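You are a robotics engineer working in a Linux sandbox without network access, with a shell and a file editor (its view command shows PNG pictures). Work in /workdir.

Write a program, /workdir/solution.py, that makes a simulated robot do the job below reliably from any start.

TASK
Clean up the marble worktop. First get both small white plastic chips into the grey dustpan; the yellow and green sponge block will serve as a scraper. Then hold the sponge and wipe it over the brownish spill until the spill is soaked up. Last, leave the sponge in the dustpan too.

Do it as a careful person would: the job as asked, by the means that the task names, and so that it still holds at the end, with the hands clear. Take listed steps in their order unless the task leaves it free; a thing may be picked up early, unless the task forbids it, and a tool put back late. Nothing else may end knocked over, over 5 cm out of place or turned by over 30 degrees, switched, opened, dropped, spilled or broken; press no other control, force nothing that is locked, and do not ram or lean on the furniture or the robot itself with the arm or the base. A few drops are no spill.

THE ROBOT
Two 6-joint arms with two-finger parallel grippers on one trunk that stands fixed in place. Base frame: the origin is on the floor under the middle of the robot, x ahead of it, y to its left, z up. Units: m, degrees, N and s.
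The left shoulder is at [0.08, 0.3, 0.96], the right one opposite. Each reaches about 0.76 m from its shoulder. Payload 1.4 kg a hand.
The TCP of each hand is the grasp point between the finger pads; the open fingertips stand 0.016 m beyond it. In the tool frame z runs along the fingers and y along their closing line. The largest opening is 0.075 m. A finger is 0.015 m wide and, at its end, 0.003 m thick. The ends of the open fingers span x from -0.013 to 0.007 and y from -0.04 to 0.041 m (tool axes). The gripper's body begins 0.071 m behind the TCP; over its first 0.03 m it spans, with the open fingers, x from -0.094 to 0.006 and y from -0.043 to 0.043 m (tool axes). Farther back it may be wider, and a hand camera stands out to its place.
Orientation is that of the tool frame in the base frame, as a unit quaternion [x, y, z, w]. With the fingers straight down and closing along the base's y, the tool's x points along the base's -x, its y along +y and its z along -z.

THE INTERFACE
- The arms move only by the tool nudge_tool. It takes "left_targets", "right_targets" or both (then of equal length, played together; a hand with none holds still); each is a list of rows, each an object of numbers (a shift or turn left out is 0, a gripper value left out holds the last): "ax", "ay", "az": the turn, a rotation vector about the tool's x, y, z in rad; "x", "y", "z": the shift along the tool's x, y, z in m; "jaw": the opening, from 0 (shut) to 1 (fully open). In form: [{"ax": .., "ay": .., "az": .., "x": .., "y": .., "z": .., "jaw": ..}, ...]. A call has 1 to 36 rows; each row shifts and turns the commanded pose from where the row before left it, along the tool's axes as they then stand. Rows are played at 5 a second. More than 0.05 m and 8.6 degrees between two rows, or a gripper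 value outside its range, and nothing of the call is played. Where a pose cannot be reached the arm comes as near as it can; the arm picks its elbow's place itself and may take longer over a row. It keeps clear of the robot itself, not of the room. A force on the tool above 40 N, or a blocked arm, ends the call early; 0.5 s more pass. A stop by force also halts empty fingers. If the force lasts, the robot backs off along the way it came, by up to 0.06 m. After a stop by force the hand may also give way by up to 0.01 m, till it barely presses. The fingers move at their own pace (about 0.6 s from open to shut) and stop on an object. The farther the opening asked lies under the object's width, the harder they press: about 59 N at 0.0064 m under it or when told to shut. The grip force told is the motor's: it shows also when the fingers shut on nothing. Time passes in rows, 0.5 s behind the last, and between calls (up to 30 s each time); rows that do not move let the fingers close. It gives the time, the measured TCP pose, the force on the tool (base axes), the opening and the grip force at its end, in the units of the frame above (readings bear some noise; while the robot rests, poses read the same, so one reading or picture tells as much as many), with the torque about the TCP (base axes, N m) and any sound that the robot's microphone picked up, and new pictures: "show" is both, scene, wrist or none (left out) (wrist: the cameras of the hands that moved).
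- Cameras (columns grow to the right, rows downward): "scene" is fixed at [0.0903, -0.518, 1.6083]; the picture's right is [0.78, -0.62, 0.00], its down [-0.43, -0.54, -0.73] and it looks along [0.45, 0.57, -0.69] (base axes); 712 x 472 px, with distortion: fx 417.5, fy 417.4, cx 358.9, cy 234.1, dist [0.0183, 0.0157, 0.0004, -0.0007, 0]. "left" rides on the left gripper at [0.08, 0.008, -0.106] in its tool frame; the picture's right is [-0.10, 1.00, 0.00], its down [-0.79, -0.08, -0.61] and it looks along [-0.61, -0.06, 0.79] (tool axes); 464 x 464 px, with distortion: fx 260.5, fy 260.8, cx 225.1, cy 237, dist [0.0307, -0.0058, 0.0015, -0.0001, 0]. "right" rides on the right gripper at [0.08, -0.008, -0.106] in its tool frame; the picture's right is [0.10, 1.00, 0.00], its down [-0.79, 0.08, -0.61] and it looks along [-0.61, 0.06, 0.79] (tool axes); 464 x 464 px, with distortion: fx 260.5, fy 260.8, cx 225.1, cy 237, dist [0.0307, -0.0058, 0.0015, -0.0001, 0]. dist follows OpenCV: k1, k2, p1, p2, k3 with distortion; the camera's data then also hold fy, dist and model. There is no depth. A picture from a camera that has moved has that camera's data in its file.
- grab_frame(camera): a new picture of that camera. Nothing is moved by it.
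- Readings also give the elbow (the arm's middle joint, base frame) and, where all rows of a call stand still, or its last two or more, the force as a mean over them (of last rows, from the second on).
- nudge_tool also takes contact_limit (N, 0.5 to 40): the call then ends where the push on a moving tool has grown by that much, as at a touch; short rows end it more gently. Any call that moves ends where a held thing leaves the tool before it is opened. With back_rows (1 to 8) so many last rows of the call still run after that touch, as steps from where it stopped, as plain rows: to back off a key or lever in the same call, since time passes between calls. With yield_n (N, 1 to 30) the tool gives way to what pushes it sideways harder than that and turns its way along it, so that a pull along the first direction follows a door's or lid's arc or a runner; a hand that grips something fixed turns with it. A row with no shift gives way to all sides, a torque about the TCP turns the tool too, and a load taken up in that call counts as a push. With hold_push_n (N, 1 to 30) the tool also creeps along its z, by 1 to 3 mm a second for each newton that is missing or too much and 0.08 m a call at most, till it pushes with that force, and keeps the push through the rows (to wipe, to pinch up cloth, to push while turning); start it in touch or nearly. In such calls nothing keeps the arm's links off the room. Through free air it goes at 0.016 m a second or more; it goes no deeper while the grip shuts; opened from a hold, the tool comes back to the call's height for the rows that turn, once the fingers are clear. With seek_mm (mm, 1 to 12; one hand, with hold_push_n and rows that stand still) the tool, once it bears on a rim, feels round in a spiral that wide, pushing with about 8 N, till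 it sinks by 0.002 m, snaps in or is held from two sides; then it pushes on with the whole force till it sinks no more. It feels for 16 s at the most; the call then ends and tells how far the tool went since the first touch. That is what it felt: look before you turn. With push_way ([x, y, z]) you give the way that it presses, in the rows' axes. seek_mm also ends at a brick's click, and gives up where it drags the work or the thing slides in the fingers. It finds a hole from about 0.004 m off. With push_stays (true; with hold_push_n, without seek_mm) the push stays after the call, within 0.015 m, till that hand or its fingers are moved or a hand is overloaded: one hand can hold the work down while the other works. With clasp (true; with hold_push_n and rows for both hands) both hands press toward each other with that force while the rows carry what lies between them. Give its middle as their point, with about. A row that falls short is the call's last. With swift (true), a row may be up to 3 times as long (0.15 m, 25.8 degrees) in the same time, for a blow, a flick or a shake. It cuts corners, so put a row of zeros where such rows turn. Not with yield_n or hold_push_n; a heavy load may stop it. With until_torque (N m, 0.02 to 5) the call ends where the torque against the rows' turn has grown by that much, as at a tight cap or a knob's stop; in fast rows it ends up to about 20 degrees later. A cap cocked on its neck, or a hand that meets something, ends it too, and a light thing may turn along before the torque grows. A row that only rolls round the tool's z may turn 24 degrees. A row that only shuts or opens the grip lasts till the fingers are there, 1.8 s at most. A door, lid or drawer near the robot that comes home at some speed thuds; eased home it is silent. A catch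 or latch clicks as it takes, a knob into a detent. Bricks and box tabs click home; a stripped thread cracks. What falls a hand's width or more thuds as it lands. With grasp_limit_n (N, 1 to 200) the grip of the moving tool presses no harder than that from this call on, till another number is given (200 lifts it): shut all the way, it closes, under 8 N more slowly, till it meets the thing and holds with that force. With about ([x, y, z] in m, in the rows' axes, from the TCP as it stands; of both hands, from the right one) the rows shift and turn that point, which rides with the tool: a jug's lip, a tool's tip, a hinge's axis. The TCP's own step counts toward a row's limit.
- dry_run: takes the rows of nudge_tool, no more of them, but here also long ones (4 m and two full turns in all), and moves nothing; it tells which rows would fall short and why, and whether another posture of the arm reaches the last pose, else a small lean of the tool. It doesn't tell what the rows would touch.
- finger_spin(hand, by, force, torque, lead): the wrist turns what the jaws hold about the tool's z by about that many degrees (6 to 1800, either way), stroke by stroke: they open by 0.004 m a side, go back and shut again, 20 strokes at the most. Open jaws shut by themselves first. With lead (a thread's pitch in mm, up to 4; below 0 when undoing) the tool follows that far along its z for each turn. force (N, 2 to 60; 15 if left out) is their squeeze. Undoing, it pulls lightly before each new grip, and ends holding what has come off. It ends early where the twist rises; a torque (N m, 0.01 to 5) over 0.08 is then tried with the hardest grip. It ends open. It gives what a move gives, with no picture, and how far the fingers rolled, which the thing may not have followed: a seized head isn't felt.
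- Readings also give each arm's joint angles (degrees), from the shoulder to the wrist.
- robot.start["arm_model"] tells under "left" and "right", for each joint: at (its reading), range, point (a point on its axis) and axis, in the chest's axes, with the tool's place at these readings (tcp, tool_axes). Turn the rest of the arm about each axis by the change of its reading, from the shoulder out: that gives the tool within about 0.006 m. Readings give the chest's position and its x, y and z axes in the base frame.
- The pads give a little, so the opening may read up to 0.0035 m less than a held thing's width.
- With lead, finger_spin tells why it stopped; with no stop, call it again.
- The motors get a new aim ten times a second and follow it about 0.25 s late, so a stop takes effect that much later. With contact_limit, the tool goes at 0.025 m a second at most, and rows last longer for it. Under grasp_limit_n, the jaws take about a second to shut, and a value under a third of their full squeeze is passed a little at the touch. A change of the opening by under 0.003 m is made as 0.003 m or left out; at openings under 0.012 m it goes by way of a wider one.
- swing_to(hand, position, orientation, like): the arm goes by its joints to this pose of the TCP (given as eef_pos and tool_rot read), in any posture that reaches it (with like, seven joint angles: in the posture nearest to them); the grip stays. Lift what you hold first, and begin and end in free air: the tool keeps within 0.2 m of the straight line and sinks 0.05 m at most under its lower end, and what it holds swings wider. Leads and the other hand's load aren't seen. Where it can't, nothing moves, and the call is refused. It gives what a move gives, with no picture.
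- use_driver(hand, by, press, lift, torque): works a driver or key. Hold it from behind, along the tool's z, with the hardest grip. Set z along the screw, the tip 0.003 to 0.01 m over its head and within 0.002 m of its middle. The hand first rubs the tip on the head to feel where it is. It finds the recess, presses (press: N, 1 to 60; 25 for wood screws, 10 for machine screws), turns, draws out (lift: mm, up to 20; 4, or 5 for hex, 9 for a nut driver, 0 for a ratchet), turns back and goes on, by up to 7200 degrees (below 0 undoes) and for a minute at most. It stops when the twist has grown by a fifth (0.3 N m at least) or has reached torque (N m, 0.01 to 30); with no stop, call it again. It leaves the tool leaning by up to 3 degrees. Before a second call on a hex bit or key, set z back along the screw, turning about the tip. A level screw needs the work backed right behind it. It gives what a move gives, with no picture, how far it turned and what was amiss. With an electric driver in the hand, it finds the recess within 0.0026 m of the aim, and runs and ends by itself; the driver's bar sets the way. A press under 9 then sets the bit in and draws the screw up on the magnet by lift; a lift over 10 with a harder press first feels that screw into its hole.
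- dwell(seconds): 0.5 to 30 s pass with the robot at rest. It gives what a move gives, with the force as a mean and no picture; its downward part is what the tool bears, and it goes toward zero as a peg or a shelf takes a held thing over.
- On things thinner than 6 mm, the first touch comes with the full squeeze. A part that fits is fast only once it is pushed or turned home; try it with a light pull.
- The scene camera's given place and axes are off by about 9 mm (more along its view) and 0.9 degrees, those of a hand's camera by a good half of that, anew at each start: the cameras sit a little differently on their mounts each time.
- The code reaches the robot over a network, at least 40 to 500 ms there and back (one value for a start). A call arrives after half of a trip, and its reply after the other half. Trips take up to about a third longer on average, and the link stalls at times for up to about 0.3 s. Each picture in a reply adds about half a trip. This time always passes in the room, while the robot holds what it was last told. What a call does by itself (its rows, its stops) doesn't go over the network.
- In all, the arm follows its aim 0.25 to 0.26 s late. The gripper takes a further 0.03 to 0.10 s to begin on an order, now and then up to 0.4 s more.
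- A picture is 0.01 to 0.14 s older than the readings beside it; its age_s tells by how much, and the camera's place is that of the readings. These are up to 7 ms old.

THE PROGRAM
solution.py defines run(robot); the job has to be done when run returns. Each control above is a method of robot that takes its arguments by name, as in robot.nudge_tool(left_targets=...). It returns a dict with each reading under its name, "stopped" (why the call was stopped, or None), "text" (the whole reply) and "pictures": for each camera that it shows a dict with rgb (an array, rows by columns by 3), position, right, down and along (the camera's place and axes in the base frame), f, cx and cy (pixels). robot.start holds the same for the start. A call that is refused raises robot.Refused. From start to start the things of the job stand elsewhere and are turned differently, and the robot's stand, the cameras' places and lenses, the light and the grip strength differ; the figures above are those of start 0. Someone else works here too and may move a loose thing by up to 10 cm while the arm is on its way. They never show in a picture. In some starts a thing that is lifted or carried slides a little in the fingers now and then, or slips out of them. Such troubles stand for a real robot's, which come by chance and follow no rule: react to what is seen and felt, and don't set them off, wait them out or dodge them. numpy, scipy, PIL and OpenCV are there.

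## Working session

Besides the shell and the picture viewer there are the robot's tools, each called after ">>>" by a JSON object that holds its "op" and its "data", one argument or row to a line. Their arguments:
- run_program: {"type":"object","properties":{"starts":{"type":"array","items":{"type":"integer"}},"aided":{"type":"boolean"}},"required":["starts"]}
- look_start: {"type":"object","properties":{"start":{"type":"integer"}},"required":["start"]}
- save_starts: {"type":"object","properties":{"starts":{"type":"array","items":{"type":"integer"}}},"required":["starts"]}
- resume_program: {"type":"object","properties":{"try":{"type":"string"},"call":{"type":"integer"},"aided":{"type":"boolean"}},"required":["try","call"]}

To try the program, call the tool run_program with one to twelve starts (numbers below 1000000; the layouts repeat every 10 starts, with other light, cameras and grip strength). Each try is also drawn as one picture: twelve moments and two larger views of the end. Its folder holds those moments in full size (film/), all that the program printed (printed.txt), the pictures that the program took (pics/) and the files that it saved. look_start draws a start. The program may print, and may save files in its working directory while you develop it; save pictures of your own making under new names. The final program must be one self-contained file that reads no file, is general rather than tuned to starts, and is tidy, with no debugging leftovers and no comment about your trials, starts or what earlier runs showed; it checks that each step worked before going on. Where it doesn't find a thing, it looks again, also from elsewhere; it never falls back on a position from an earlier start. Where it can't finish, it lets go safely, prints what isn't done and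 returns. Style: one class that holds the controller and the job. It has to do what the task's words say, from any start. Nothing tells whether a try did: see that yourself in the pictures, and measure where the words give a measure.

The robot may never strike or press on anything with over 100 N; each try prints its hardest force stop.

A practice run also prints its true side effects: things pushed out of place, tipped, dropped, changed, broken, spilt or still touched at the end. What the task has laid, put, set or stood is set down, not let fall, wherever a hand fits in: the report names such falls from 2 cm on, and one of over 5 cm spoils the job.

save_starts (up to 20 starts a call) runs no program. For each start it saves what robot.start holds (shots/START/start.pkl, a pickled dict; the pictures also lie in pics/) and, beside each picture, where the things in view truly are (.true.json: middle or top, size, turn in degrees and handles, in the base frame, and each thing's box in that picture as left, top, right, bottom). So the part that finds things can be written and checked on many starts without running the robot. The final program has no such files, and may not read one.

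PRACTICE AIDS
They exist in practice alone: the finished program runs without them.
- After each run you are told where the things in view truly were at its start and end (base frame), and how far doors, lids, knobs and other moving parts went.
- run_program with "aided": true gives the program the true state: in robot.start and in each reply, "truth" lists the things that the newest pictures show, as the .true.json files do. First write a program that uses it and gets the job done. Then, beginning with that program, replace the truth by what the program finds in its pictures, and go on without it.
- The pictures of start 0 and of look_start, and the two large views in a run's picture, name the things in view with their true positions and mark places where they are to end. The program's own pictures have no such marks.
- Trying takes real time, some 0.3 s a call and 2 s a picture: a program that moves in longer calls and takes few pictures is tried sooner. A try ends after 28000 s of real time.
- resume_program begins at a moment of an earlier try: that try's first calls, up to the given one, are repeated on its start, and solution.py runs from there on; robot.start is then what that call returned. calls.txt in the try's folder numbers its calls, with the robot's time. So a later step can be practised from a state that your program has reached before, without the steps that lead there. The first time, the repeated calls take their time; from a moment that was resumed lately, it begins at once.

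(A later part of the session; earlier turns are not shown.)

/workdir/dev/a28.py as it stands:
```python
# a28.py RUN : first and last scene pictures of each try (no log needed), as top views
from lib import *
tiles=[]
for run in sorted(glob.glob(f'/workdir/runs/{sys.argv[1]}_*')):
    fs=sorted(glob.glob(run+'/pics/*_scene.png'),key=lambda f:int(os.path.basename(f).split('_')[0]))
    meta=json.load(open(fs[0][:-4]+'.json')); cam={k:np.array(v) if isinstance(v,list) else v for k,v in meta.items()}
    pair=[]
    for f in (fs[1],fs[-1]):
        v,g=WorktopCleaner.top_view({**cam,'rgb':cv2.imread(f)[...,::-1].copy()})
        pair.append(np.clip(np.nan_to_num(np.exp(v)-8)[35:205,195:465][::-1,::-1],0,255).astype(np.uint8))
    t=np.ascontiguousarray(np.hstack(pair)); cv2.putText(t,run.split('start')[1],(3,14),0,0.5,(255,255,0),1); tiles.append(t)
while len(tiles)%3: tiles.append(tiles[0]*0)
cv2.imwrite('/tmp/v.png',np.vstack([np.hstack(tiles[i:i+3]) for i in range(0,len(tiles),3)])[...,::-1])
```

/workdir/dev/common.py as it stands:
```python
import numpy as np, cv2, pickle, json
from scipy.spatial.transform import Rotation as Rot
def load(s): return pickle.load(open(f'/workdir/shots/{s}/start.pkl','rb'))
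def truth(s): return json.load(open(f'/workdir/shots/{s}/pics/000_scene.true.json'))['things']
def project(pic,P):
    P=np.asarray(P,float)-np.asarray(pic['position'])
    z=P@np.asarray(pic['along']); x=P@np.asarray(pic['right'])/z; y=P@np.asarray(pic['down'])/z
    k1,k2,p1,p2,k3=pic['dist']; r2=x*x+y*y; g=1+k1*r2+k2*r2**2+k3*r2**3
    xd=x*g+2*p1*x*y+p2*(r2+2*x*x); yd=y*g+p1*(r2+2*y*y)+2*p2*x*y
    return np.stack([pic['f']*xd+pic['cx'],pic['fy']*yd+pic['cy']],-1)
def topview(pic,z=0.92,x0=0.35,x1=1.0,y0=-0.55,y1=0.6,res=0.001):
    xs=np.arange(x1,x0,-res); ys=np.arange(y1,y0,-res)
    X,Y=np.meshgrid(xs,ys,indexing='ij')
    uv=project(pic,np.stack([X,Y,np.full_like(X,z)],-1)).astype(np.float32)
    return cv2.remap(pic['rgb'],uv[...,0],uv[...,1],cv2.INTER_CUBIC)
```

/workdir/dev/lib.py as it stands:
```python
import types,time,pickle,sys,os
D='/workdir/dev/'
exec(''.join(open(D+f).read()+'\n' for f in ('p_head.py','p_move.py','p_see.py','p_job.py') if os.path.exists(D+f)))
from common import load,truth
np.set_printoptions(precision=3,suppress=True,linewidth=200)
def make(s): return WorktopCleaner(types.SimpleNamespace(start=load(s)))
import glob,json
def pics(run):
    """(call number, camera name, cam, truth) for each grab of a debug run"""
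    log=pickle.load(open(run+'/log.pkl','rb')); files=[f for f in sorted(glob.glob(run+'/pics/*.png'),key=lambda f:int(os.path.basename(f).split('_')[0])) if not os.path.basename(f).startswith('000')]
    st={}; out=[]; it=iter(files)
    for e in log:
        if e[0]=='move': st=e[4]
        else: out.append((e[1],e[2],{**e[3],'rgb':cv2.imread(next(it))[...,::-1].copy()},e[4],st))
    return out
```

>>> {"op": "run_program", "data": {
  "starts": [200,201,202,203,204,205,206,207,208,209]
}}

```text
start 200: the program ran to its end; ended at 505 s after 333 calls; force stops 0; side effects: none; picture: runs/051_start200/film.png
truly, at the start (base frame, m): corner block middle [0.648, -0.13, 0.928], turned 149.0 degrees; dustpan middle [0.628, 0.04, 0.952], turned -180.0 degrees; corner block middle [0.648, -0.298, 0.928], turned 171.0 degrees; sponge middle [0.528, 0.438, 0.936]; top near drawer runner middle [0.705, -0.356, 0.818], slid to 0.0 (shut 0.0, open 0.4)
truly, at the end (base frame, m): corner block middle [0.578, 0.047, 0.932], turned 106.0 degrees; dustpan middle [0.631, 0.041, 0.952], turned -179.0 degrees; corner block middle [0.584, 0.075, 0.932], turned 121.0 degrees; sponge middle [0.554, -0.015, 0.94]
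truly, parts that move: top near drawer runner slides from 0 (shut) to 400 (open) mm: 0 at the start, 0 to 0 on the way, 0 at the end; worktop drill trigger slides from 0 (shut) to 7 (open) mm: -0 at the start, -0 to -0 on the way, -0 at the end; worktop drill direction switch slides from -4 (shut) to 4 (open) mm: 4 at the start, 4 to 4 on the way, 4 at the end

start 201: the program ran to its end; ended at 526 s after 351 calls; force stops 0; side effects: none; picture: runs/051_start201/film.png
truly, at the start (base frame, m): corner block middle [0.636, -0.285, 0.928], turned 59.0 degrees; dustpan middle [0.678, -0.06, 0.952], turned -180.0 degrees; corner block middle [0.546, -0.377, 0.928], turned 39.0 degrees; sponge middle [0.571, 0.269, 0.936]; top near drawer runner middle [0.755, -0.456, 0.818], slid to 0.0 (shut 0.0, open 0.4); work glove middle [0.796, 0.323, 0.929]; work glove middle [0.83, -0.23, 0.929]
truly, at the end (base frame, m): corner block middle [0.626, -0.038, 0.932], turned -70.0 degrees; dustpan middle [0.676, -0.057, 0.952], turned 179.0 degrees; corner block middle [0.614, -0.053, 0.932], turned -72.0 degrees; sponge middle [0.599, 0.02, 0.94]
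truly, parts that move: top near drawer runner slides from 0 (shut) to 400 (open) mm: 0 at the start, 0 to 0 on the way, 0 at the end; worktop drill direction switch slides from -4 (shut) to 4 (open) mm: 4 at the start, 4 to 4 on the way, 4 at the end; worktop drill trigger slides from 0 (shut) to 7 (open) mm: -0 at the start, -0 to -0 on the way, -0 at the end

start 202: the program ran to its end; ended at 552 s after 331 calls; force stops 0; side effects: none; picture: runs/051_start202/film.png
truly, at the start (base frame, m): corner block middle [0.584, -0.17, 0.928], turned 69.0 degrees; dustpan middle [0.628, -0.01, 0.952], turned -180.0 degrees; corner block middle [0.619, -0.295, 0.928], turned -41.0 degrees; sponge middle [0.587, 0.327, 0.936]; work glove middle [0.746, 0.373, 0.929]
truly, at the end (base frame, m): corner block middle [0.581, -0.039, 0.932], turned -92.0 degrees; dustpan middle [0.624, -0.016, 0.952], turned 180.0 degrees; corner block middle [0.565, -0.027, 0.932], turned -94.0 degrees; sponge middle [0.567, 0.039, 0.94]
truly, parts that move: worktop drill direction switch slides from -4 (shut) to 4 (open) mm: 4 at the start, 4 to 4 on the way, 4 at the end; worktop drill trigger slides from 0 (shut) to 7 (open) mm: -0 at the start, -0 to -0 on the way, -0 at the end; middle near drawer runner slides from 0 (shut) to 400 (open) mm: 0 at the start, 0 to 0 on the way, 0 at the end

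start 203: the program ran to its end; ended at 507 s after 338 calls; force stops 0; side effects: none; picture: runs/051_start203/film.png
truly, at the start (base frame, m): corner block middle [0.553, -0.315, 0.928], turned 73.0 degrees; dustpan middle [0.628, -0.01, 0.952], turned -180.0 degrees; corner block middle [0.624, -0.283, 0.928], turned 111.0 degrees; sponge middle [0.502, 0.409, 0.936]; work glove middle [0.746, 0.373, 0.929]
truly, at the end (base frame, m): corner block middle [0.58, 0.02, 0.932], turned 114.0 degrees; dustpan middle [0.634, -0.021, 0.952], turned -177.0 degrees; corner block middle [0.577, -0.015, 0.932], turned 77.0 degrees; sponge middle [0.55, -0.083, 0.941]
truly, parts that move: worktop drill trigger slides from 0 (shut) to 7 (open) mm: -0 at the start, -0 to -0 on the way, -0 at the end; worktop drill direction switch slides from -4 (shut) to 4 (open) mm: 4 at the start, 4 to 4 on the way, 4 at the end

start 204: the program ran to its end; ended at 516 s after 341 calls; force stops 0; side effects: none; picture: runs/051_start204/film.png
truly, at the start (base frame, m): corner block middle [0.48, -0.227, 0.928], turned -73.0 degrees; dustpan middle [0.628, -0.01, 0.952], turned -180.0 degrees; corner block middle [0.595, -0.157, 0.928], turned 168.0 degrees; sponge middle [0.565, 0.408, 0.936]; work glove middle [0.746, 0.373, 0.929]
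truly, at the end (base frame, m): corner block middle [0.511, 0.026, 0.934], turned 2.0 degrees; dustpan middle [0.621, -0.005, 0.952], turned 178.0 degrees; corner block middle [0.554, 0.021, 0.932], turned 99.0 degrees; sponge middle [0.544, -0.036, 0.94]
truly, parts that move: worktop drill direction switch slides from -4 (shut) to 4 (open) mm: 4 at the start, 4 to 4 on the way, 4 at the end; worktop drill trigger slides from 0 (shut) to 7 (open) mm: -0 at the start, -0 to -0 on the way, -0 at the end; top near drawer runner slides from 0 (shut) to 400 (open) mm: 0 at the start, 0 to 0 on the way, 0 at the end

start 205: the program ran to its end; ended at 655 s after 329 calls; force stops 0; side effects: none; picture: runs/051_start205/film.png
truly, at the start (base frame, m): corner block middle [0.661, -0.21, 0.928], turned -22.0 degrees; dustpan middle [0.628, -0.01, 0.952], turned -180.0 degrees; corner block middle [0.644, -0.325, 0.928], turned -76.0 degrees; sponge middle [0.496, 0.407, 0.936]
truly, at the end (base frame, m): corner block middle [0.564, 0.005, 0.932], turned -64.0 degrees; dustpan middle [0.624, -0.023, 0.952], turned -179.0 degrees; corner block middle [0.585, 0.0, 0.932], turned -62.0 degrees; sponge middle [0.531, -0.063, 0.942]
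truly, parts that move: worktop drill trigger slides from 0 (shut) to 7 (open) mm: -0 at the start, -0 to -0 on the way, -0 at the end; worktop drill direction switch slides from -4 (shut) to 4 (open) mm: 4 at the start, 4 to 4 on the way, 4 at the end

start 206: the program ran to its end; ended at 526 s after 339 calls; force stops 0; side effects: none; picture: runs/051_start206/film.png
truly, at the start (base frame, m): corner block middle [0.658, -0.285, 0.928], turned -128.0 degrees; dustpan middle [0.628, -0.01, 0.952], turned -180.0 degrees; corner block middle [0.463, -0.243, 0.928], turned -43.0 degrees; sponge middle [0.576, 0.402, 0.936]; work glove middle [0.746, 0.373, 0.929]
truly, at the end (base frame, m): corner block middle [0.582, 0.027, 0.932], turned 117.0 degrees; dustpan middle [0.621, -0.013, 0.952], turned 177.0 degrees; corner block middle [0.567, 0.009, 0.932], turned -83.0 degrees; sponge middle [0.541, -0.039, 0.941]
truly, parts that move: worktop drill direction switch slides from -4 (shut) to 4 (open) mm: 4 at the start, 4 to 4 on the way, 4 at the end; worktop drill trigger slides from 0 (shut) to 7 (open) mm: -0 at the start, -0 to -0 on the way, -0 at the end; top near drawer runner slides from 0 (shut) to 400 (open) mm: 0 at the start, 0 to 0 on the way, 0 at the end

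start 207: the program ran to its end; ended at 528 s after 344 calls; force stops 0; side effects: none; picture: runs/051_start207/film.png
truly, at the start (base frame, m): corner block middle [0.47, -0.252, 0.928], turned -84.0 degrees; dustpan middle [0.628, -0.01, 0.952], turned -180.0 degrees; corner block middle [0.532, -0.324, 0.928], turned -94.0 degrees; sponge middle [0.561, 0.324, 0.936]; work glove middle [0.746, 0.373, 0.929]
truly, at the end (base frame, m): corner block middle [0.572, -0.022, 0.932], turned -80.0 degrees; dustpan middle [0.63, -0.021, 0.952], turned 179.0 degrees; corner block middle [0.585, -0.003, 0.932], turned -80.0 degrees; sponge middle [0.534, -0.073, 0.942]
truly, parts that move: worktop drill direction switch slides from -4 (shut) to 4 (open) mm: 4 at the start, 4 to 4 on the way, 4 at the end; worktop drill trigger slides from 0 (shut) to 7 (open) mm: -0 at the start, -0 to -0 on the way, -0 at the end; top near drawer runner slides from 0 (shut) to 400 (open) mm: 0 at the start, 0 to 0 on the way, 0 at the end

start 208: the program ran to its end; ended at 463 s after 310 calls; force stops 0; side effects: none; picture: runs/051_start208/film.png
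truly, at the start (base frame, m): corner block middle [0.52, -0.132, 0.928], turned 75.0 degrees; dustpan middle [0.628, 0.04, 0.952], turned -180.0 degrees; corner block middle [0.544, -0.175, 0.928], turned 11.0 degrees; sponge middle [0.496, 0.41, 0.936]; top near drawer runner middle [0.705, -0.356, 0.818], slid to 0.0 (shut 0.0, open 0.4)
truly, at the end (base frame, m): corner block middle [0.555, 0.089, 0.932], turned 48.0 degrees; dustpan middle [0.624, 0.033, 0.952], turned 178.0 degrees; corner block middle [0.562, 0.028, 0.932], turned -66.0 degrees; sponge middle [0.542, -0.032, 0.941]
truly, parts that move: top near drawer runner slides from 0 (shut) to 400 (open) mm: 0 at the start, 0 to 0 on the way, 0 at the end; worktop drill trigger slides from 0 (shut) to 7 (open) mm: -0 at the start, -0 to -0 on the way, -0 at the end; worktop drill direction switch slides from -4 (shut) to 4 (open) mm: 4 at the start, 4 to 4 on the way, 4 at the end

start 209: the program ran to its end; ended at 622 s after 364 calls; force stops 0; side effects: none; picture: runs/051_start209/film.png
truly, at the start (base frame, m): corner block middle [0.597, -0.217, 0.928], turned -141.0 degrees; dustpan middle [0.628, -0.06, 0.952], turned -180.0 degrees; corner block middle [0.63, -0.27, 0.928], turned -66.0 degrees; sponge middle [0.526, 0.254, 0.936]; work glove middle [0.746, 0.323, 0.929]
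truly, at the end (base frame, m): corner block middle [0.577, -0.058, 0.932], turned 83.0 degrees; dustpan middle [0.625, -0.067, 0.952], turned -180.0 degrees; corner block middle [0.571, -0.011, 0.932], turned 29.0 degrees; sponge middle [0.541, -0.108, 0.941]
truly, parts that move: worktop drill direction switch slides from -4 (shut) to 4 (open) mm: 4 at the start, 4 to 4 on the way, 4 at the end; worktop drill trigger slides from 0 (shut) to 7 (open) mm: -0 at the start, -0 to -0 on the way, -0 at the end
```

```bash
cd /workdir/dev && cp ../solution.py /workdir/dev/final_051.py && python3 a28.py 051; for d in ../runs/051_start*; do echo "$d: $(wc -c < $d/printed.txt) bytes: $(head -c 300 $d/printed.txt)"; done
```

```text
../runs/051_start200: 0 bytes: 
../runs/051_start201: 0 bytes: 
../runs/051_start202: 0 bytes: 
../runs/051_start203: 0 bytes: 
../runs/051_start204: 0 bytes: 
../runs/051_start205: 0 bytes: 
../runs/051_start206: 0 bytes: 
../runs/051_start207: 0 bytes: 
../runs/051_start208: 0 bytes: 
../runs/051_start209: 0 bytes: 
```

View /tmp/v.png

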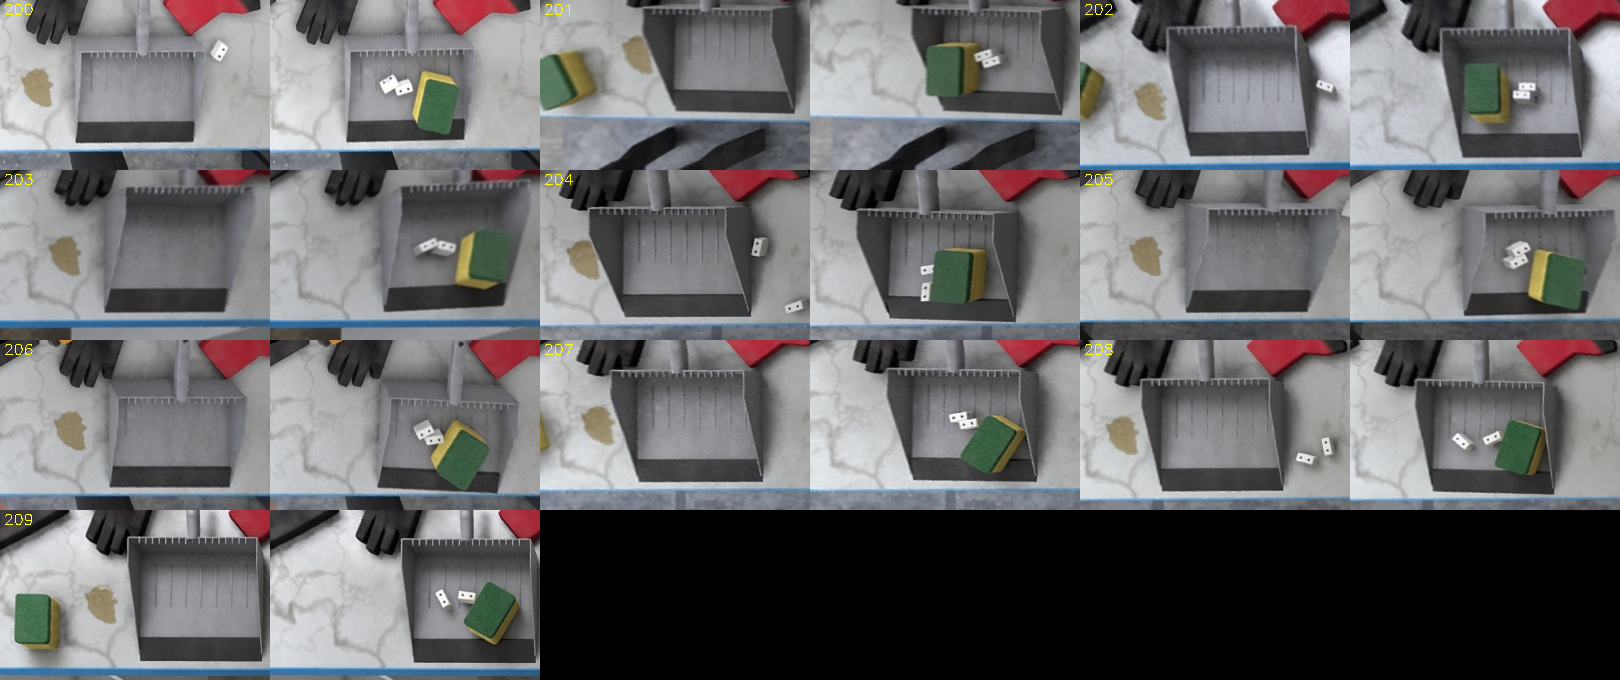

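View /workdir/runs/051_start204/film.png

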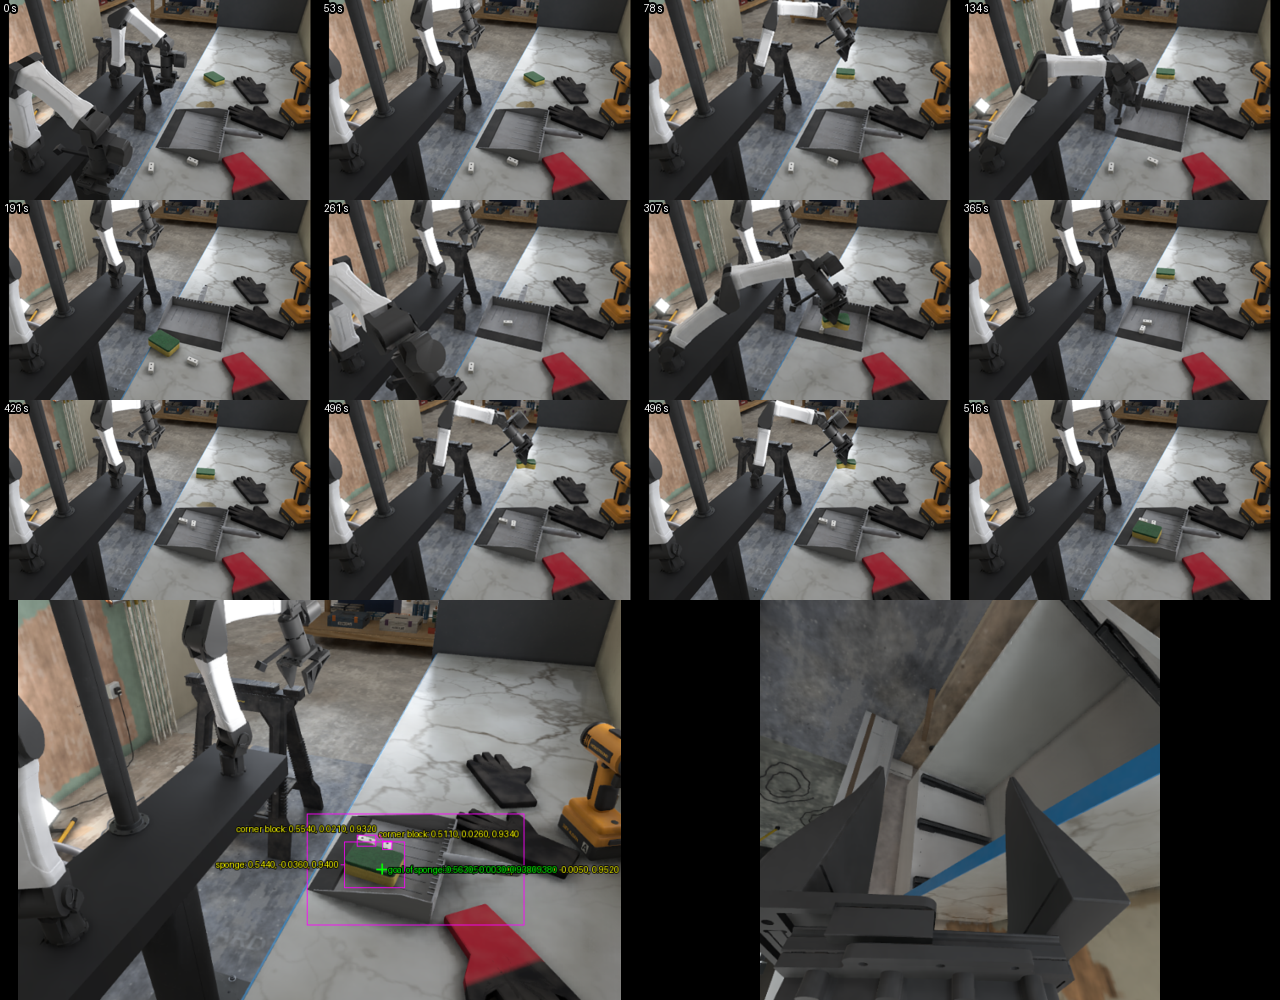

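```bash
cd /workdir/runs/051_start204 && ls pics | grep -v json | tr '\n' ' '; echo; ls; cat ../../dev/a28.py | head -40
```

```text
000_left.png 000_right.png 000_scene.png 008_scene.png 011_left.png 014_left.png 017_left.png 019_left.png 024_right.png 027_right.png 030_right.png 032_right.png 035_scene.png 040_left.png 045_left.png 050_scene.png 051_scene.png 052_scene.png 053_scene.png 054_scene.png 055_scene.png 060_left.png 062_left.png 067_left.png 072_left.png 077_left.png 081_scene.png 085_scene.png 104_scene.png 108_scene.png 125_scene.png 126_scene.png 127_scene.png 128_scene.png 132_left.png 134_left.png 139_left.png 144_left.png 150_left.png 154_scene.png 158_right.png 162_scene.png 163_scene.png 164_scene.png 165_scene.png 169_right.png 171_right.png 176_right.png 180_right.png 181_scene.png 189_right.png 203_right.png 211_right.png 212_scene.png 220_right.png 234_right.png 242_right.png 243_scene.png 246_right.png 251_right.png 258_left.png 261_left.png 267_left.png 272_left.png 278_left.png 281_scene.png 282_scene.png 283_scene.png 286_scene.png 301_scene.png 304_scene.png 319_scene.png 320_scene.png 321_scene.png 325_left.png 327_left.png 331_left.png 335_left.png 344_left.png 347_left.png 348_scene.png 352_left.png 360_left.png 364_left.png 365_scene.png 366_scene.png 370_left.png 376_left.png 379_scene.png 380_scene.png 
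calls.txt
film
film.png
pics
printed.txt
solution.py
# a28.py RUN : first and last scene pictures of each try (no log needed), as top views
from lib import *
tiles=[]
for run in sorted(glob.glob(f'/workdir/runs/{sys.argv[1]}_*')):
    fs=sorted(glob.glob(run+'/pics/*_scene.png'),key=lambda f:int(os.path.basename(f).split('_')[0]))
    meta=json.load(open(fs[0][:-4]+'.json')); cam={k:np.array(v) if isinstance(v,list) else v for k,v in meta.items()}
    pair=[]
    for f in (fs[1],fs[-1]):
        v,g=WorktopCleaner.top_view({**cam,'rgb':cv2.imread(f)[...,::-1].copy()})
        pair.append(np.clip(np.nan_to_num(np.exp(v)-8)[35:205,195:465][::-1,::-1],0,255).astype(np.uint8))
    t=np.ascontiguousarray(np.hstack(pair)); cv2.putText(t,run.split('start')[1],(3,14),0,0.5,(255,255,0),1); tiles.append(t)
while len(tiles)%3: tiles.append(tiles[0]*0)
cv2.imwrite('/tmp/v.png',np.vstack([np.hstack(tiles[i:i+3]) for i in range(0,len(tiles),3)])[...,::-1])
```

```bash
cd /workdir/runs && for d in 03[5-9]_* 04*_* 05*_*; do if grep -qE "Not done|Stopped" $d/printed.txt 2>/dev/null; then echo "$d: $(grep -E 'Not done|Stopped' $d/printed.txt | tr '\n' ' ' | cut -c1-170)"; fi; done; ls -d 03[5-9]_* 04*_* 05*_* | wc -l
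```

```text
035_start0: undone 3 {'take_sponge': 1, 'lay_sponge': 1, 'scrape_once': 0, 'lift_pan_along': 0, 'wipe ': 0, 'holds_sponge -> False': 0, 'locate_sponge': 2, 'nudge_sponge': 2} !! 0 ['
036_start0: undone 3 {'take_sponge': 1, 'lay_sponge': 1, 'scrape_once': 0, 'lift_pan_along': 0, 'wipe ': 0, 'holds_sponge -> False': 0, 'locate_sponge': 6, 'nudge_sponge': 5} !! 1 ["
037_start58: undone 3 {'take_sponge': 4, 'lay_sponge': 4, 'scrape_once': 2, 'lift_pan_along': 12, 'wipe ': 0, 'holds_sponge -> False': 0, 'locate_sponge': 0, 'nudge_sponge': 0} !! 2 [
038_start59: undone 3 {'take_sponge': 0, 'lay_sponge': 1, 'scrape_once': 1, 'lift_pan_along': 0, 'wipe ': 0, 'holds_sponge -> False': 0, 'locate_sponge': 0, 'nudge_sponge': 0} !! 0 ['
039_start58: undone 3 {'take_sponge': 0, 'lay_sponge': 0, 'scrape_once': 0, 'lift_pan_along': 2, 'wipe ': 0, 'holds_sponge -> False': 0, 'locate_sponge': 0, 'nudge_sponge': 0} !! 0 ['
042_start65: undone 2 {'take_sponge': 0, 'lay_sponge': 0, 'scrape_once': 0, 'lift_pan_along': 0, 'wipe ': 0, 'holds_sponge -> False': 0, 'locate_sponge': 0, 'nudge_sponge': 0} !! 0 ['
043_start65: undone 2 {'take_sponge': 0, 'lay_sponge': 0, 'scrape_once': 0, 'lift_pan_along': 0, 'wipe ': 0, 'holds_sponge -> False': 0, 'locate_sponge': 1, 'nudge_sponge': 0} !! 1 ['
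044_start108: undone 3 {'take_sponge': 3, 'lay_sponge': 2, 'scrape_once': 0, 'lift_pan_along': 2, 'wipe ': 0, 'holds_sponge -> False': 0, 'locate_sponge': 0, 'nudge_sponge': 0} !! 0 ["
045_start101: undone 1 {'take_sponge': 12, 'lay_sponge': 12, 'scrape_once': 2, 'lift_pan_along': 5, 'wipe ': 2, 'holds_sponge -> False': 0, 'locate_sponge': 1, 'nudge_sponge': 0} !! 4 
047_start101: undone 3 {'take_sponge': 3, 'lay_sponge': 3, 'scrape_once': 4, 'lift_pan_along': 3, 'wipe ': 0, 'holds_sponge -> False': 0, 'locate_sponge': 0, 'nudge_sponge': 0} !! 2 ['
048_start101: undone 3 {'take_sponge': 3, 'lay_sponge': 3, 'scrape_once': 1, 'lift_pan_along': 3, 'wipe ': 0, 'holds_sponge -> False': 0, 'locate_sponge': 0, 'nudge_sponge': 0} !! 2 ['
049_start101: undone 3 {'take_sponge': 10, 'lay_sponge': 10, 'scrape_once': 2, 'lift_pan_along': 2, 'wipe ': 0, 'holds_sponge -> False': 0, 'locate_sponge': 0, 'nudge_sponge': 0} !! 0 
102
```

>>> {"op": "run_program", "data": {
  "starts": [310,311,312,313,314,315,316,317,318,319,321,329]
}}

```text
start 310: the program ran to its end; ended at 530 s after 328 calls; force stops 0; side effects: none; picture: runs/052_start310/film.png
truly, at the start (base frame, m): corner block middle [0.648, -0.13, 0.928], turned 149.0 degrees; dustpan middle [0.628, 0.04, 0.952], turned -180.0 degrees; corner block middle [0.648, -0.298, 0.928], turned 171.0 degrees; sponge middle [0.528, 0.438, 0.936]; top near drawer runner middle [0.705, -0.356, 0.818], slid to 0.0 (shut 0.0, open 0.4)
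truly, at the end (base frame, m): corner block middle [0.568, 0.058, 0.932], turned 113.0 degrees; dustpan middle [0.627, 0.036, 0.952], turned -178.0 degrees; corner block middle [0.589, 0.052, 0.932], turned 112.0 degrees; sponge middle [0.56, -0.012, 0.94]
truly, parts that move: top near drawer runner slides from 0 (shut) to 400 (open) mm: 0 at the start, 0 to 0 on the way, 0 at the end; worktop drill trigger slides from 0 (shut) to 7 (open) mm: -0 at the start, -0 to -0 on the way, -0 at the end; worktop drill direction switch slides from -4 (shut) to 4 (open) mm: 4 at the start, 4 to 4 on the way, 4 at the end

start 311: the program ran to its end; ended at 576 s after 341 calls; force stops 0; side effects: none; picture: runs/052_start311/film.png
truly, at the start (base frame, m): corner block middle [0.636, -0.285, 0.928], turned 59.0 degrees; dustpan middle [0.678, -0.06, 0.952], turned -180.0 degrees; corner block middle [0.546, -0.377, 0.928], turned 39.0 degrees; sponge middle [0.571, 0.269, 0.936]; top near drawer runner middle [0.755, -0.456, 0.818], slid to 0.0 (shut 0.0, open 0.4); work glove middle [0.796, 0.323, 0.929]; work glove middle [0.83, -0.23, 0.929]
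truly, at the end (base frame, m): corner block middle [0.611, -0.051, 0.932], turned -66.0 degrees; dustpan middle [0.678, -0.063, 0.952], turned 180.0 degrees; corner block middle [0.634, -0.085, 0.932], turned -74.0 degrees; sponge middle [0.615, 0.004, 0.94]
truly, parts that move: top near drawer runner slides from 0 (shut) to 400 (open) mm: 0 at the start, 0 to 0 on the way, 0 at the end; worktop drill direction switch slides from -4 (shut) to 4 (open) mm: 4 at the start, 4 to 4 on the way, 4 at the end; worktop drill trigger slides from 0 (shut) to 7 (open) mm: -0 at the start, -0 to -0 on the way, -0 at the end

start 312: the program ran to its end; ended at 593 s after 335 calls; force stops 0; side effects: none; picture: runs/052_start312/film.png
truly, at the start (base frame, m): corner block middle [0.584, -0.17, 0.928], turned 69.0 degrees; dustpan middle [0.628, -0.01, 0.952], turned -180.0 degrees; corner block middle [0.619, -0.295, 0.928], turned -41.0 degrees; sponge middle [0.587, 0.327, 0.936]; work glove middle [0.746, 0.373, 0.929]
truly, at the end (base frame, m): corner block middle [0.56, 0.009, 0.932], turned -69.0 degrees; dustpan middle [0.61, -0.01, 0.952], turned 177.0 degrees; corner block middle [0.544, -0.017, 0.932], turned -96.0 degrees; sponge middle [0.516, -0.065, 0.942]
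truly, parts that move: worktop drill direction switch slides from -4 (shut) to 4 (open) mm: 4 at the start, 4 to 4 on the way, 4 at the end; worktop drill trigger slides from 0 (shut) to 7 (open) mm: -0 at the start, -0 to -0 on the way, -0 at the end

start 313: the program ran to its end; ended at 500 s after 339 calls; force stops 0; side effects: none; picture: runs/052_start313/film.png
truly, at the start (base frame, m): corner block middle [0.553, -0.315, 0.928], turned 73.0 degrees; dustpan middle [0.628, -0.01, 0.952], turned -180.0 degrees; corner block middle [0.624, -0.283, 0.928], turned 111.0 degrees; sponge middle [0.502, 0.409, 0.936]; work glove middle [0.746, 0.373, 0.929]
truly, at the end (base frame, m): corner block middle [0.597, -0.021, 0.932], turned -8.0 degrees; dustpan middle [0.633, -0.026, 0.952], turned -177.0 degrees; corner block middle [0.57, -0.02, 0.932], turned 86.0 degrees; sponge middle [0.548, -0.086, 0.942]
truly, parts that move: worktop drill trigger slides from 0 (shut) to 7 (open) mm: -0 at the start, -0 to -0 on the way, -0 at the end; worktop drill direction switch slides from -4 (shut) to 4 (open) mm: 4 at the start, 4 to 4 on the way, 4 at the end

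start 314: the program ran to its end; ended at 559 s after 336 calls; force stops 0; side effects: none; picture: runs/052_start314/film.png
truly, at the start (base frame, m): corner block middle [0.48, -0.227, 0.928], turned -73.0 degrees; dustpan middle [0.628, -0.01, 0.952], turned -180.0 degrees; corner block middle [0.595, -0.157, 0.928], turned 168.0 degrees; sponge middle [0.565, 0.408, 0.936]; work glove middle [0.746, 0.373, 0.929]
truly, at the end (base frame, m): corner block middle [0.557, 0.021, 0.932], turned -96.0 degrees; dustpan middle [0.62, -0.019, 0.952], turned 179.0 degrees; corner block middle [0.572, 0.0, 0.932], turned 85.0 degrees; sponge middle [0.533, -0.055, 0.942]
truly, parts that move: worktop drill direction switch slides from -4 (shut) to 4 (open) mm: 4 at the start, 4 to 4 on the way, 4 at the end; worktop drill trigger slides from 0 (shut) to 7 (open) mm: -0 at the start, -0 to -0 on the way, -0 at the end; top near drawer runner slides from 0 (shut) to 400 (open) mm: 0 at the start, 0 to 0 on the way, 0 at the end

start 315: the program ran to its end; ended at 578 s after 328 calls; force stops 0; side effects: none; picture: runs/052_start315/film.png
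truly, at the start (base frame, m): corner block middle [0.661, -0.21, 0.928], turned -22.0 degrees; dustpan middle [0.628, -0.01, 0.952], turned -180.0 degrees; corner block middle [0.644, -0.325, 0.928], turned -76.0 degrees; sponge middle [0.496, 0.407, 0.936]
truly, at the end (base frame, m): corner block middle [0.57, -0.011, 0.932], turned -64.0 degrees; dustpan middle [0.626, -0.017, 0.952], turned -178.0 degrees; corner block middle [0.622, -0.002, 0.931], turned 70.0 degrees; sponge middle [0.532, -0.077, 0.942]
truly, parts that move: worktop drill trigger slides from 0 (shut) to 7 (open) mm: -0 at the start, -0 to -0 on the way, -0 at the end; worktop drill direction switch slides from -4 (shut) to 4 (open) mm: 4 at the start, 4 to 4 on the way, 4 at the end

start 316: the program ran to its end; ended at 596 s after 358 calls; force stops 0; side effects: none; picture: runs/052_start316/film.png
truly, at the start (base frame, m): corner block middle [0.658, -0.285, 0.928], turned -128.0 degrees; dustpan middle [0.628, -0.01, 0.952], turned -180.0 degrees; corner block middle [0.463, -0.243, 0.928], turned -43.0 degrees; sponge middle [0.576, 0.402, 0.936]; work glove middle [0.746, 0.373, 0.929]
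truly, at the end (base frame, m): corner block middle [0.589, -0.001, 0.932], turned 82.0 degrees; dustpan middle [0.617, -0.004, 0.952], turned 177.0 degrees; corner block middle [0.57, 0.03, 0.932], turned -78.0 degrees; sponge middle [0.54, -0.032, 0.94]
truly, parts that move: worktop drill direction switch slides from -4 (shut) to 4 (open) mm: 4 at the start, 4 to 4 on the way, 4 at the end; worktop drill trigger slides from 0 (shut) to 7 (open) mm: -0 at the start, -0 to -0 on the way, -0 at the end; top near drawer runner slides from 0 (shut) to 400 (open) mm: 0 at the start, 0 to 0 on the way, 0 at the end

start 317: the program ran to its end; ended at 535 s after 335 calls; force stops 0; side effects: none; picture: runs/052_start317/film.png
truly, at the start (base frame, m): corner block middle [0.47, -0.252, 0.928], turned -84.0 degrees; dustpan middle [0.628, -0.01, 0.952], turned -180.0 degrees; corner block middle [0.532, -0.324, 0.928], turned -94.0 degrees; sponge middle [0.561, 0.324, 0.936]; work glove middle [0.746, 0.373, 0.929]
truly, at the end (base frame, m): corner block middle [0.578, -0.01, 0.932], turned -120.0 degrees; dustpan middle [0.628, -0.02, 0.952], turned -180.0 degrees; corner block middle [0.583, 0.026, 0.932], turned -64.0 degrees; sponge middle [0.539, -0.069, 0.942]
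truly, parts that move: worktop drill direction switch slides from -4 (shut) to 4 (open) mm: 4 at the start, 4 to 4 on the way, 4 at the end; worktop drill trigger slides from 0 (shut) to 7 (open) mm: -0 at the start, -0 to -0 on the way, -0 at the end; top near drawer runner slides from 0 (shut) to 400 (open) mm: 0 at the start, 0 to 0 on the way, 0 at the end

start 318: the program ran to its end; ended at 560 s after 336 calls; force stops 0; side effects: none; picture: runs/052_start318/film.png
truly, at the start (base frame, m): corner block middle [0.52, -0.132, 0.928], turned 75.0 degrees; dustpan middle [0.628, 0.04, 0.952], turned -180.0 degrees; corner block middle [0.544, -0.175, 0.928], turned 11.0 degrees; sponge middle [0.496, 0.41, 0.936]; top near drawer runner middle [0.705, -0.356, 0.818], slid to 0.0 (shut 0.0, open 0.4)
truly, at the end (base frame, m): corner block middle [0.579, 0.03, 0.932], turned -63.0 degrees; dustpan middle [0.62, 0.028, 0.952], turned 179.0 degrees; corner block middle [0.581, 0.059, 0.932], turned -46.0 degrees; sponge middle [0.534, -0.028, 0.941]
truly, parts that move: top near drawer runner slides from 0 (shut) to 400 (open) mm: 0 at the start, 0 to 0 on the way, 0 at the end; worktop drill trigger slides from 0 (shut) to 7 (open) mm: -0 at the start, -0 to -0 on the way, -0 at the end; worktop drill direction switch slides from -4 (shut) to 4 (open) mm: 4 at the start, 4 to 4 on the way, 4 at the end

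start 319: the program ran to its end; ended at 621 s after 329 calls; force stops 0; side effects: none; picture: runs/052_start319/film.png
truly, at the start (base frame, m): corner block middle [0.597, -0.217, 0.928], turned -141.0 degrees; dustpan middle [0.628, -0.06, 0.952], turned -180.0 degrees; corner block middle [0.63, -0.27, 0.928], turned -66.0 degrees; sponge middle [0.526, 0.254, 0.936]; work glove middle [0.746, 0.323, 0.929]
truly, at the end (base frame, m): corner block middle [0.576, -0.068, 0.932], turned 96.0 degrees; dustpan middle [0.624, -0.068, 0.952], turned 179.0 degrees; corner block middle [0.574, -0.025, 0.932], turned 23.0 degrees; sponge middle [0.54, -0.113, 0.941]
truly, parts that move: worktop drill direction switch slides from -4 (shut) to 4 (open) mm: 4 at the start, 4 to 4 on the way, 4 at the end; worktop drill trigger slides from 0 (shut) to 7 (open) mm: -0 at the start, -0 to -0 on the way, -0 at the end

start 321: the program ran to its end; ended at 538 s after 348 calls; force stops 0; side effects: none; picture: runs/052_start321/film.png
truly, at the start (base frame, m): corner block middle [0.636, -0.285, 0.928], turned 59.0 degrees; dustpan middle [0.678, -0.06, 0.952], turned -180.0 degrees; corner block middle [0.546, -0.377, 0.928], turned 39.0 degrees; sponge middle [0.571, 0.269, 0.936]; work glove middle [0.796, 0.323, 0.929]; work glove middle [0.83, -0.23, 0.929]
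truly, at the end (base frame, m): corner block middle [0.604, -0.047, 0.932], turned -76.0 degrees; dustpan middle [0.678, -0.061, 0.952], turned -179.0 degrees; corner block middle [0.628, -0.07, 0.932], turned -75.0 degrees; sponge middle [0.603, 0.006, 0.94]
truly, parts that move: worktop drill direction switch slides from -4 (shut) to 4 (open) mm: 4 at the start, 4 to 4 on the way, 4 at the end; worktop drill trigger slides from 0 (shut) to 7 (open) mm: -0 at the start, -0 to -0 on the way, -0 at the end; top near drawer runner slides from 0 (shut) to 400 (open) mm: 0 at the start, 0 to 0 on the way, 0 at the end

start 329: the program ran to its end; ended at 575 s after 321 calls; force stops 0; side effects: none; picture: runs/052_start329/film.png
truly, at the start (base frame, m): corner block middle [0.597, -0.217, 0.928], turned -141.0 degrees; dustpan middle [0.628, -0.06, 0.952], turned -180.0 degrees; corner block middle [0.63, -0.27, 0.928], turned -66.0 degrees; sponge middle [0.526, 0.254, 0.936]; work glove middle [0.746, 0.323, 0.929]
truly, at the end (base frame, m): corner block middle [0.585, -0.077, 0.932], turned 108.0 degrees; dustpan middle [0.628, -0.073, 0.952], turned 180.0 degrees; corner block middle [0.579, -0.042, 0.932], turned 28.0 degrees; sponge middle [0.544, -0.117, 0.941]
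truly, parts that move: worktop drill direction switch slides from -4 (shut) to 4 (open) mm: 4 at the start, 4 to 4 on the way, 4 at the end; worktop drill trigger slides from 0 (shut) to 7 (open) mm: -0 at the start, -0 to -0 on the way, -0 at the end
```

```bash
cd /workdir/dev && python3 a28.py 052; cat ../runs/052_start*/printed.txt | wc -c
```

```text
0
```

View /tmp/v.png

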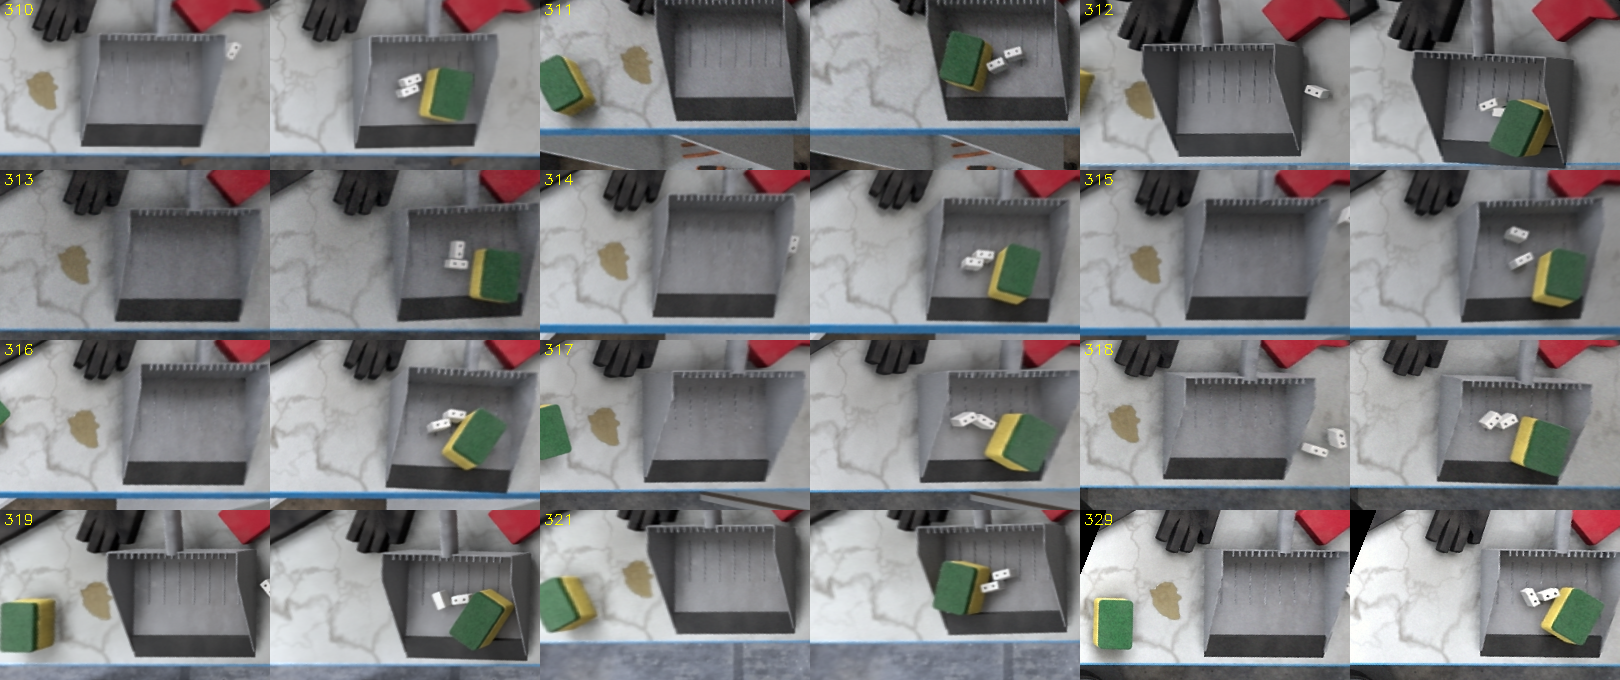

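```bash
cd /workdir/dev && ls -t | head -90 | tr '\n' ' '; echo; cat debug.py; cat rs.sh; cat s.sh; cat lib.py; grep -l -iE "shuffle|rearrange|random" *.py *.sh 2>/dev/null | tr '\n' ' '
```

```text
final_051.py a28.py p_job.py a27.py t41.py debug.py p_move.py a26.py rs.sh p_head.py a25.py a24.py a23.py t40.py a22.py a21.py body_h.py e44.py e43.py t36.py e42.py t35.py e41.py t33.py t34.py spots.pkl t32.py cases_3.pkl a20.py body_work3.py body_work2.py e40.py p_job.bak037 p_see.py t31.py t25.py t30.py t29.py t23.py t28.py cases_new.pkl t18.py cases.py cases_old.pkl t27.py t26.py l.sh tt.sh x_turn.tpl x_firm.py a12.py a11.py a10.py a9.py x_topple.py e6.py t24.py e5.py e4.py t22.py t21.py t20.py a8.py t19.py e3.py a7.py t9.py e2.py e1.py t17.py ed.py t14.py t16.py t15.py t13.py t12.py a6.py t11.py a4.py s.sh a5.py t10.py a3.py lib.py a2.py build.sh t8.py t7.py t2.py t6.py 


# ---------------- development hooks (not part of the final program)
import pickle, time, traceback, sys
PROBE = VERBOSE
np.set_printoptions(precision=3, suppress=True, linewidth=220)
def _short(v):
    if isinstance(v, dict): return '{cam}' if 'rgb' in v else '{' + ', '.join(f'{k}={_short(x)}' for k, x in v.items()) + '}'
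    if callable(v): return ''
    if isinstance(v, np.ndarray): return str(np.round(v, 4)) if v.size < 7 else f'<{v.shape}>'
    if isinstance(v, (tuple, list)): return '(' + ', '.join(_short(x) for x in v[:4]) + ')'
    if isinstance(v, (float, np.floating)): return '%.4g' % v
    return str(v)
class _Proxy:
    def __init__(s, robot): s.r = robot; s.start = robot.start; s.Refused = robot.Refused; s.n = 0; s.t = 0; s.log = []; s.truth = None; s.depth = 0; s.last = {}; s.snaps = {}
    def nudge_tool(s, **k):
        o = s.r.nudge_tool(**k); s.n += 1; s.t = o['time']
        h = 'left' if 'left_targets' in k else 'right'
        s.log.append(('move', s.n, h, k, {a: b for a, b in o.items() if a != 'pictures'}))
        if o['stopped'] or 'reach' in o['text'] or 'sound' in o['text']: print(' ' * s.depth, '!!', s.n, o['stopped'], [l for l in o['text'].split('\n') if not l.startswith(('left_', 'right_', 'chest', 'time'))][:3])
        return o
    def grab_frame(s, camera):
        o = s.r.grab_frame(camera=camera); s.n += 1
        if o.get('truth'):
            for i, t in enumerate(x for x in o['truth'] if x['name'] in ('dustpan', 'sponge', 'corner block')):
                if camera != 'scene' and t['name'] != 'sponge': continue
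                txt = f"{t['name'][:6]} {t['centre']} {t.get('yaw', '')} {t.get('tilt', '')} {t.get('foot_top_z', t.get('top_z'))}"
                if t['name'] == 'dustpan': txt += ' C=' + str(np.array(t['centre']) + 0.0615 * heading(t['yaw']))
                if txt not in s.last: print(' ' * s.depth, '   TRUE', txt); s.last[txt] = 1
        s.log.append(('pic', s.n, camera, {a: b for a, b in o['pictures'][camera].items() if a != 'rgb'}, o.get('truth')))
        return o
def _wrap(name, mode):
    f = getattr(WorktopCleaner, name)
    def g(self, *a, **k):
        p = self.robot
        if mode == 'in': print(' ' * p.depth + f'[{p.n} {p.t:.0f}s] {name}', *map(_short, a)); p.depth += 1
        if mode == 'in': p.snaps.setdefault(p.n, pickle.dumps({k: v for k, v in self.__dict__.items() if k != 'robot'}) if name in ('scrape_once', 'wipe', 'move_pan') else None)
        t0 = time.process_time()
        try: r = f(self, *a, **k)
        finally:
            if mode == 'in': p.depth -= 1
        if mode == 'out': print(' ' * p.depth + f'[{p.n}] {name} ->', _short(r), self.state[a[0] + '_grip_force'] if name == 'holds_sponge' else '', '%.1fs' % (time.process_time() - t0) if time.process_time() - t0 > 1 else '')
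        if mode == 'move':
            pos, R = self.pose(a[0]); goal = a[1][-1]
            e = (pos - goal[0]) * 1000
            if PROBE and {sys._getframe(i).f_code.co_name for i in (1, 2)} & {'push_along', 'lift_pan_along'}: p.grab_frame('scene')
            print(' ' * p.depth + f'[{p.n}] {a[0][0]} {r} at', pos, 'err', e.round(0), 'rot', np.degrees(turn_between(goal[1], R)).round(1), 'F', self.state[a[0] + '_wrist_force'], 'w', self.state[a[0] + '_width'])
        return r
    setattr(WorktopCleaner, name, g)
for _n in 'align_hand_camera align_scene_camera take_sponge lay_sponge move_pan lift_pan_along scrape_once hold_pan wipe nudge_sponge grip_sponge lookout locate_sponge let_go'.split(): _wrap(_n, 'in')
for _n in 'jaws sight_sponge sponge_in chips_in handover_spot spot_in_pan find_pan find_edge holds_sponge spill_in'.split():
    if hasattr(WorktopCleaner, _n): _wrap(_n, 'out')
_wrap('follow', 'move')
_press = WorktopCleaner.press
def _p(self, h, *a):
    _press(self, h, *a); print(' ' * self.robot.depth + f'[{self.robot.n}] {h[0]} press', self.pose(h)[0], 'F', self.state[h + '_wrist_force'], 'w', self.state[h + '_width'])
WorktopCleaner.press = _p
def run(robot):
    import io, contextlib
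    p = _Proxy(robot); j = WorktopCleaner(p); buf = open('dbg.txt', 'w', buffering=1)
    with contextlib.redirect_stdout(buf):
        try: j.run()
        except Exception: traceback.print_exc(file=sys.stdout)
        print('mounts', j.mounts, 'leans', {h: np.degrees(v) for h, v in j.leans.items()}, 'sinks', j.sinks, 'scene', j.scene_error, 'edge', j.edge, 'leeway', j.leeway)
    buf.close(); t = open('dbg.txt').read()
    print('undone', len(j.undone), {k: t.count('] ' + k) for k in ('take_sponge', 'lay_sponge', 'scrape_once', 'lift_pan_along', 'wipe ', 'holds_sponge -> False', 'locate_sponge', 'nudge_sponge')}, '!!', t.count('!!'), [l for l in t.split('\n') if l.startswith(('Stopped', 'Not done')) or 'Error' in l])
    pickle.dump(p.snaps, open('snaps.pkl', 'wb'))
    pickle.dump(p.log, open('log.pkl', 'wb'))
#!/bin/bash
# rs.sh RUN CALL BODYFILE [verbose] : build a program that resumes at a snapshot
cd /workdir/dev; ./build.sh ${4:-debug}
python3 - "$1" "$2" "$3" <<'P'
import sys,pickle,base64
run,n,body=sys.argv[1],int(sys.argv[2]),sys.argv[3]
snap=pickle.load(open(f'/workdir/runs/{run}/snaps.pkl','rb'))[n]
from common import load
import os; s0=int(run.split('start')[1]); st=load(s0 if os.path.exists(f'/workdir/shots/{s0}') else s0%60)
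keep={'arm_model':st['arm_model'],'scene':{k:v for k,v in st['pictures']['scene'].items() if k!='rgb'}}
s=open('../solution.py').read()
s+=f'''
import base64
_S=pickle.loads(base64.b64decode({base64.b64encode(snap)!r})); _K=pickle.loads(base64.b64decode({base64.b64encode(pickle.dumps(keep))!r}))
_init=WorktopCleaner.__init__
def _i(self,robot):
    robot.start=dict(robot.start); robot.start['arm_model']=_K['arm_model']; robot.start['pictures']={{'scene':_K['scene']}}
    _init(self,robot); self.__dict__.update(_S); robot.n={n}
WorktopCleaner.__init__=_i
'''+open(body).read()
open('../solution.py','w').write(s)
P
#!/bin/bash
# s.sh RUN FROM TO : compact log
awk -v a="$2" -v b="$3" '{ if (match($0,/\[[0-9]+[] ]/) && RSTART<8) n=substr($0,RSTART+1,RLENGTH-2)+0 } n>=a && n<=b' /workdir/runs/$1/dbg.txt | grep -v "holds_sponge -> True" | sed -E 's/ rot \[[^]]*\]//; s/ True at//; s/  +/ /g; s/\[ /[/g; s/ \]/]/g; s/TRUE/T/' | cut -c1-150
import types,time,pickle,sys,os
D='/workdir/dev/'
exec(''.join(open(D+f).read()+'\n' for f in ('p_head.py','p_move.py','p_see.py','p_job.py') if os.path.exists(D+f)))
from common import load,truth
np.set_printoptions(precision=3,suppress=True,linewidth=200)
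def make(s): return WorktopCleaner(types.SimpleNamespace(start=load(s)))
import glob,json
def pics(run):
    """(call number, camera name, cam, truth) for each grab of a debug run"""
    log=pickle.load(open(run+'/log.pkl','rb')); files=[f for f in sorted(glob.glob(run+'/pics/*.png'),key=lambda f:int(os.path.basename(f).split('_')[0])) if not os.path.basename(f).startswith('000')]
    st={}; out=[]; it=iter(files)
    for e in log:
        if e[0]=='move': st=e[4]
        else: out.append((e[1],e[2],{**e[3],'rgb':cv2.imread(next(it))[...,::-1].copy()},e[4],st))
    return out
```

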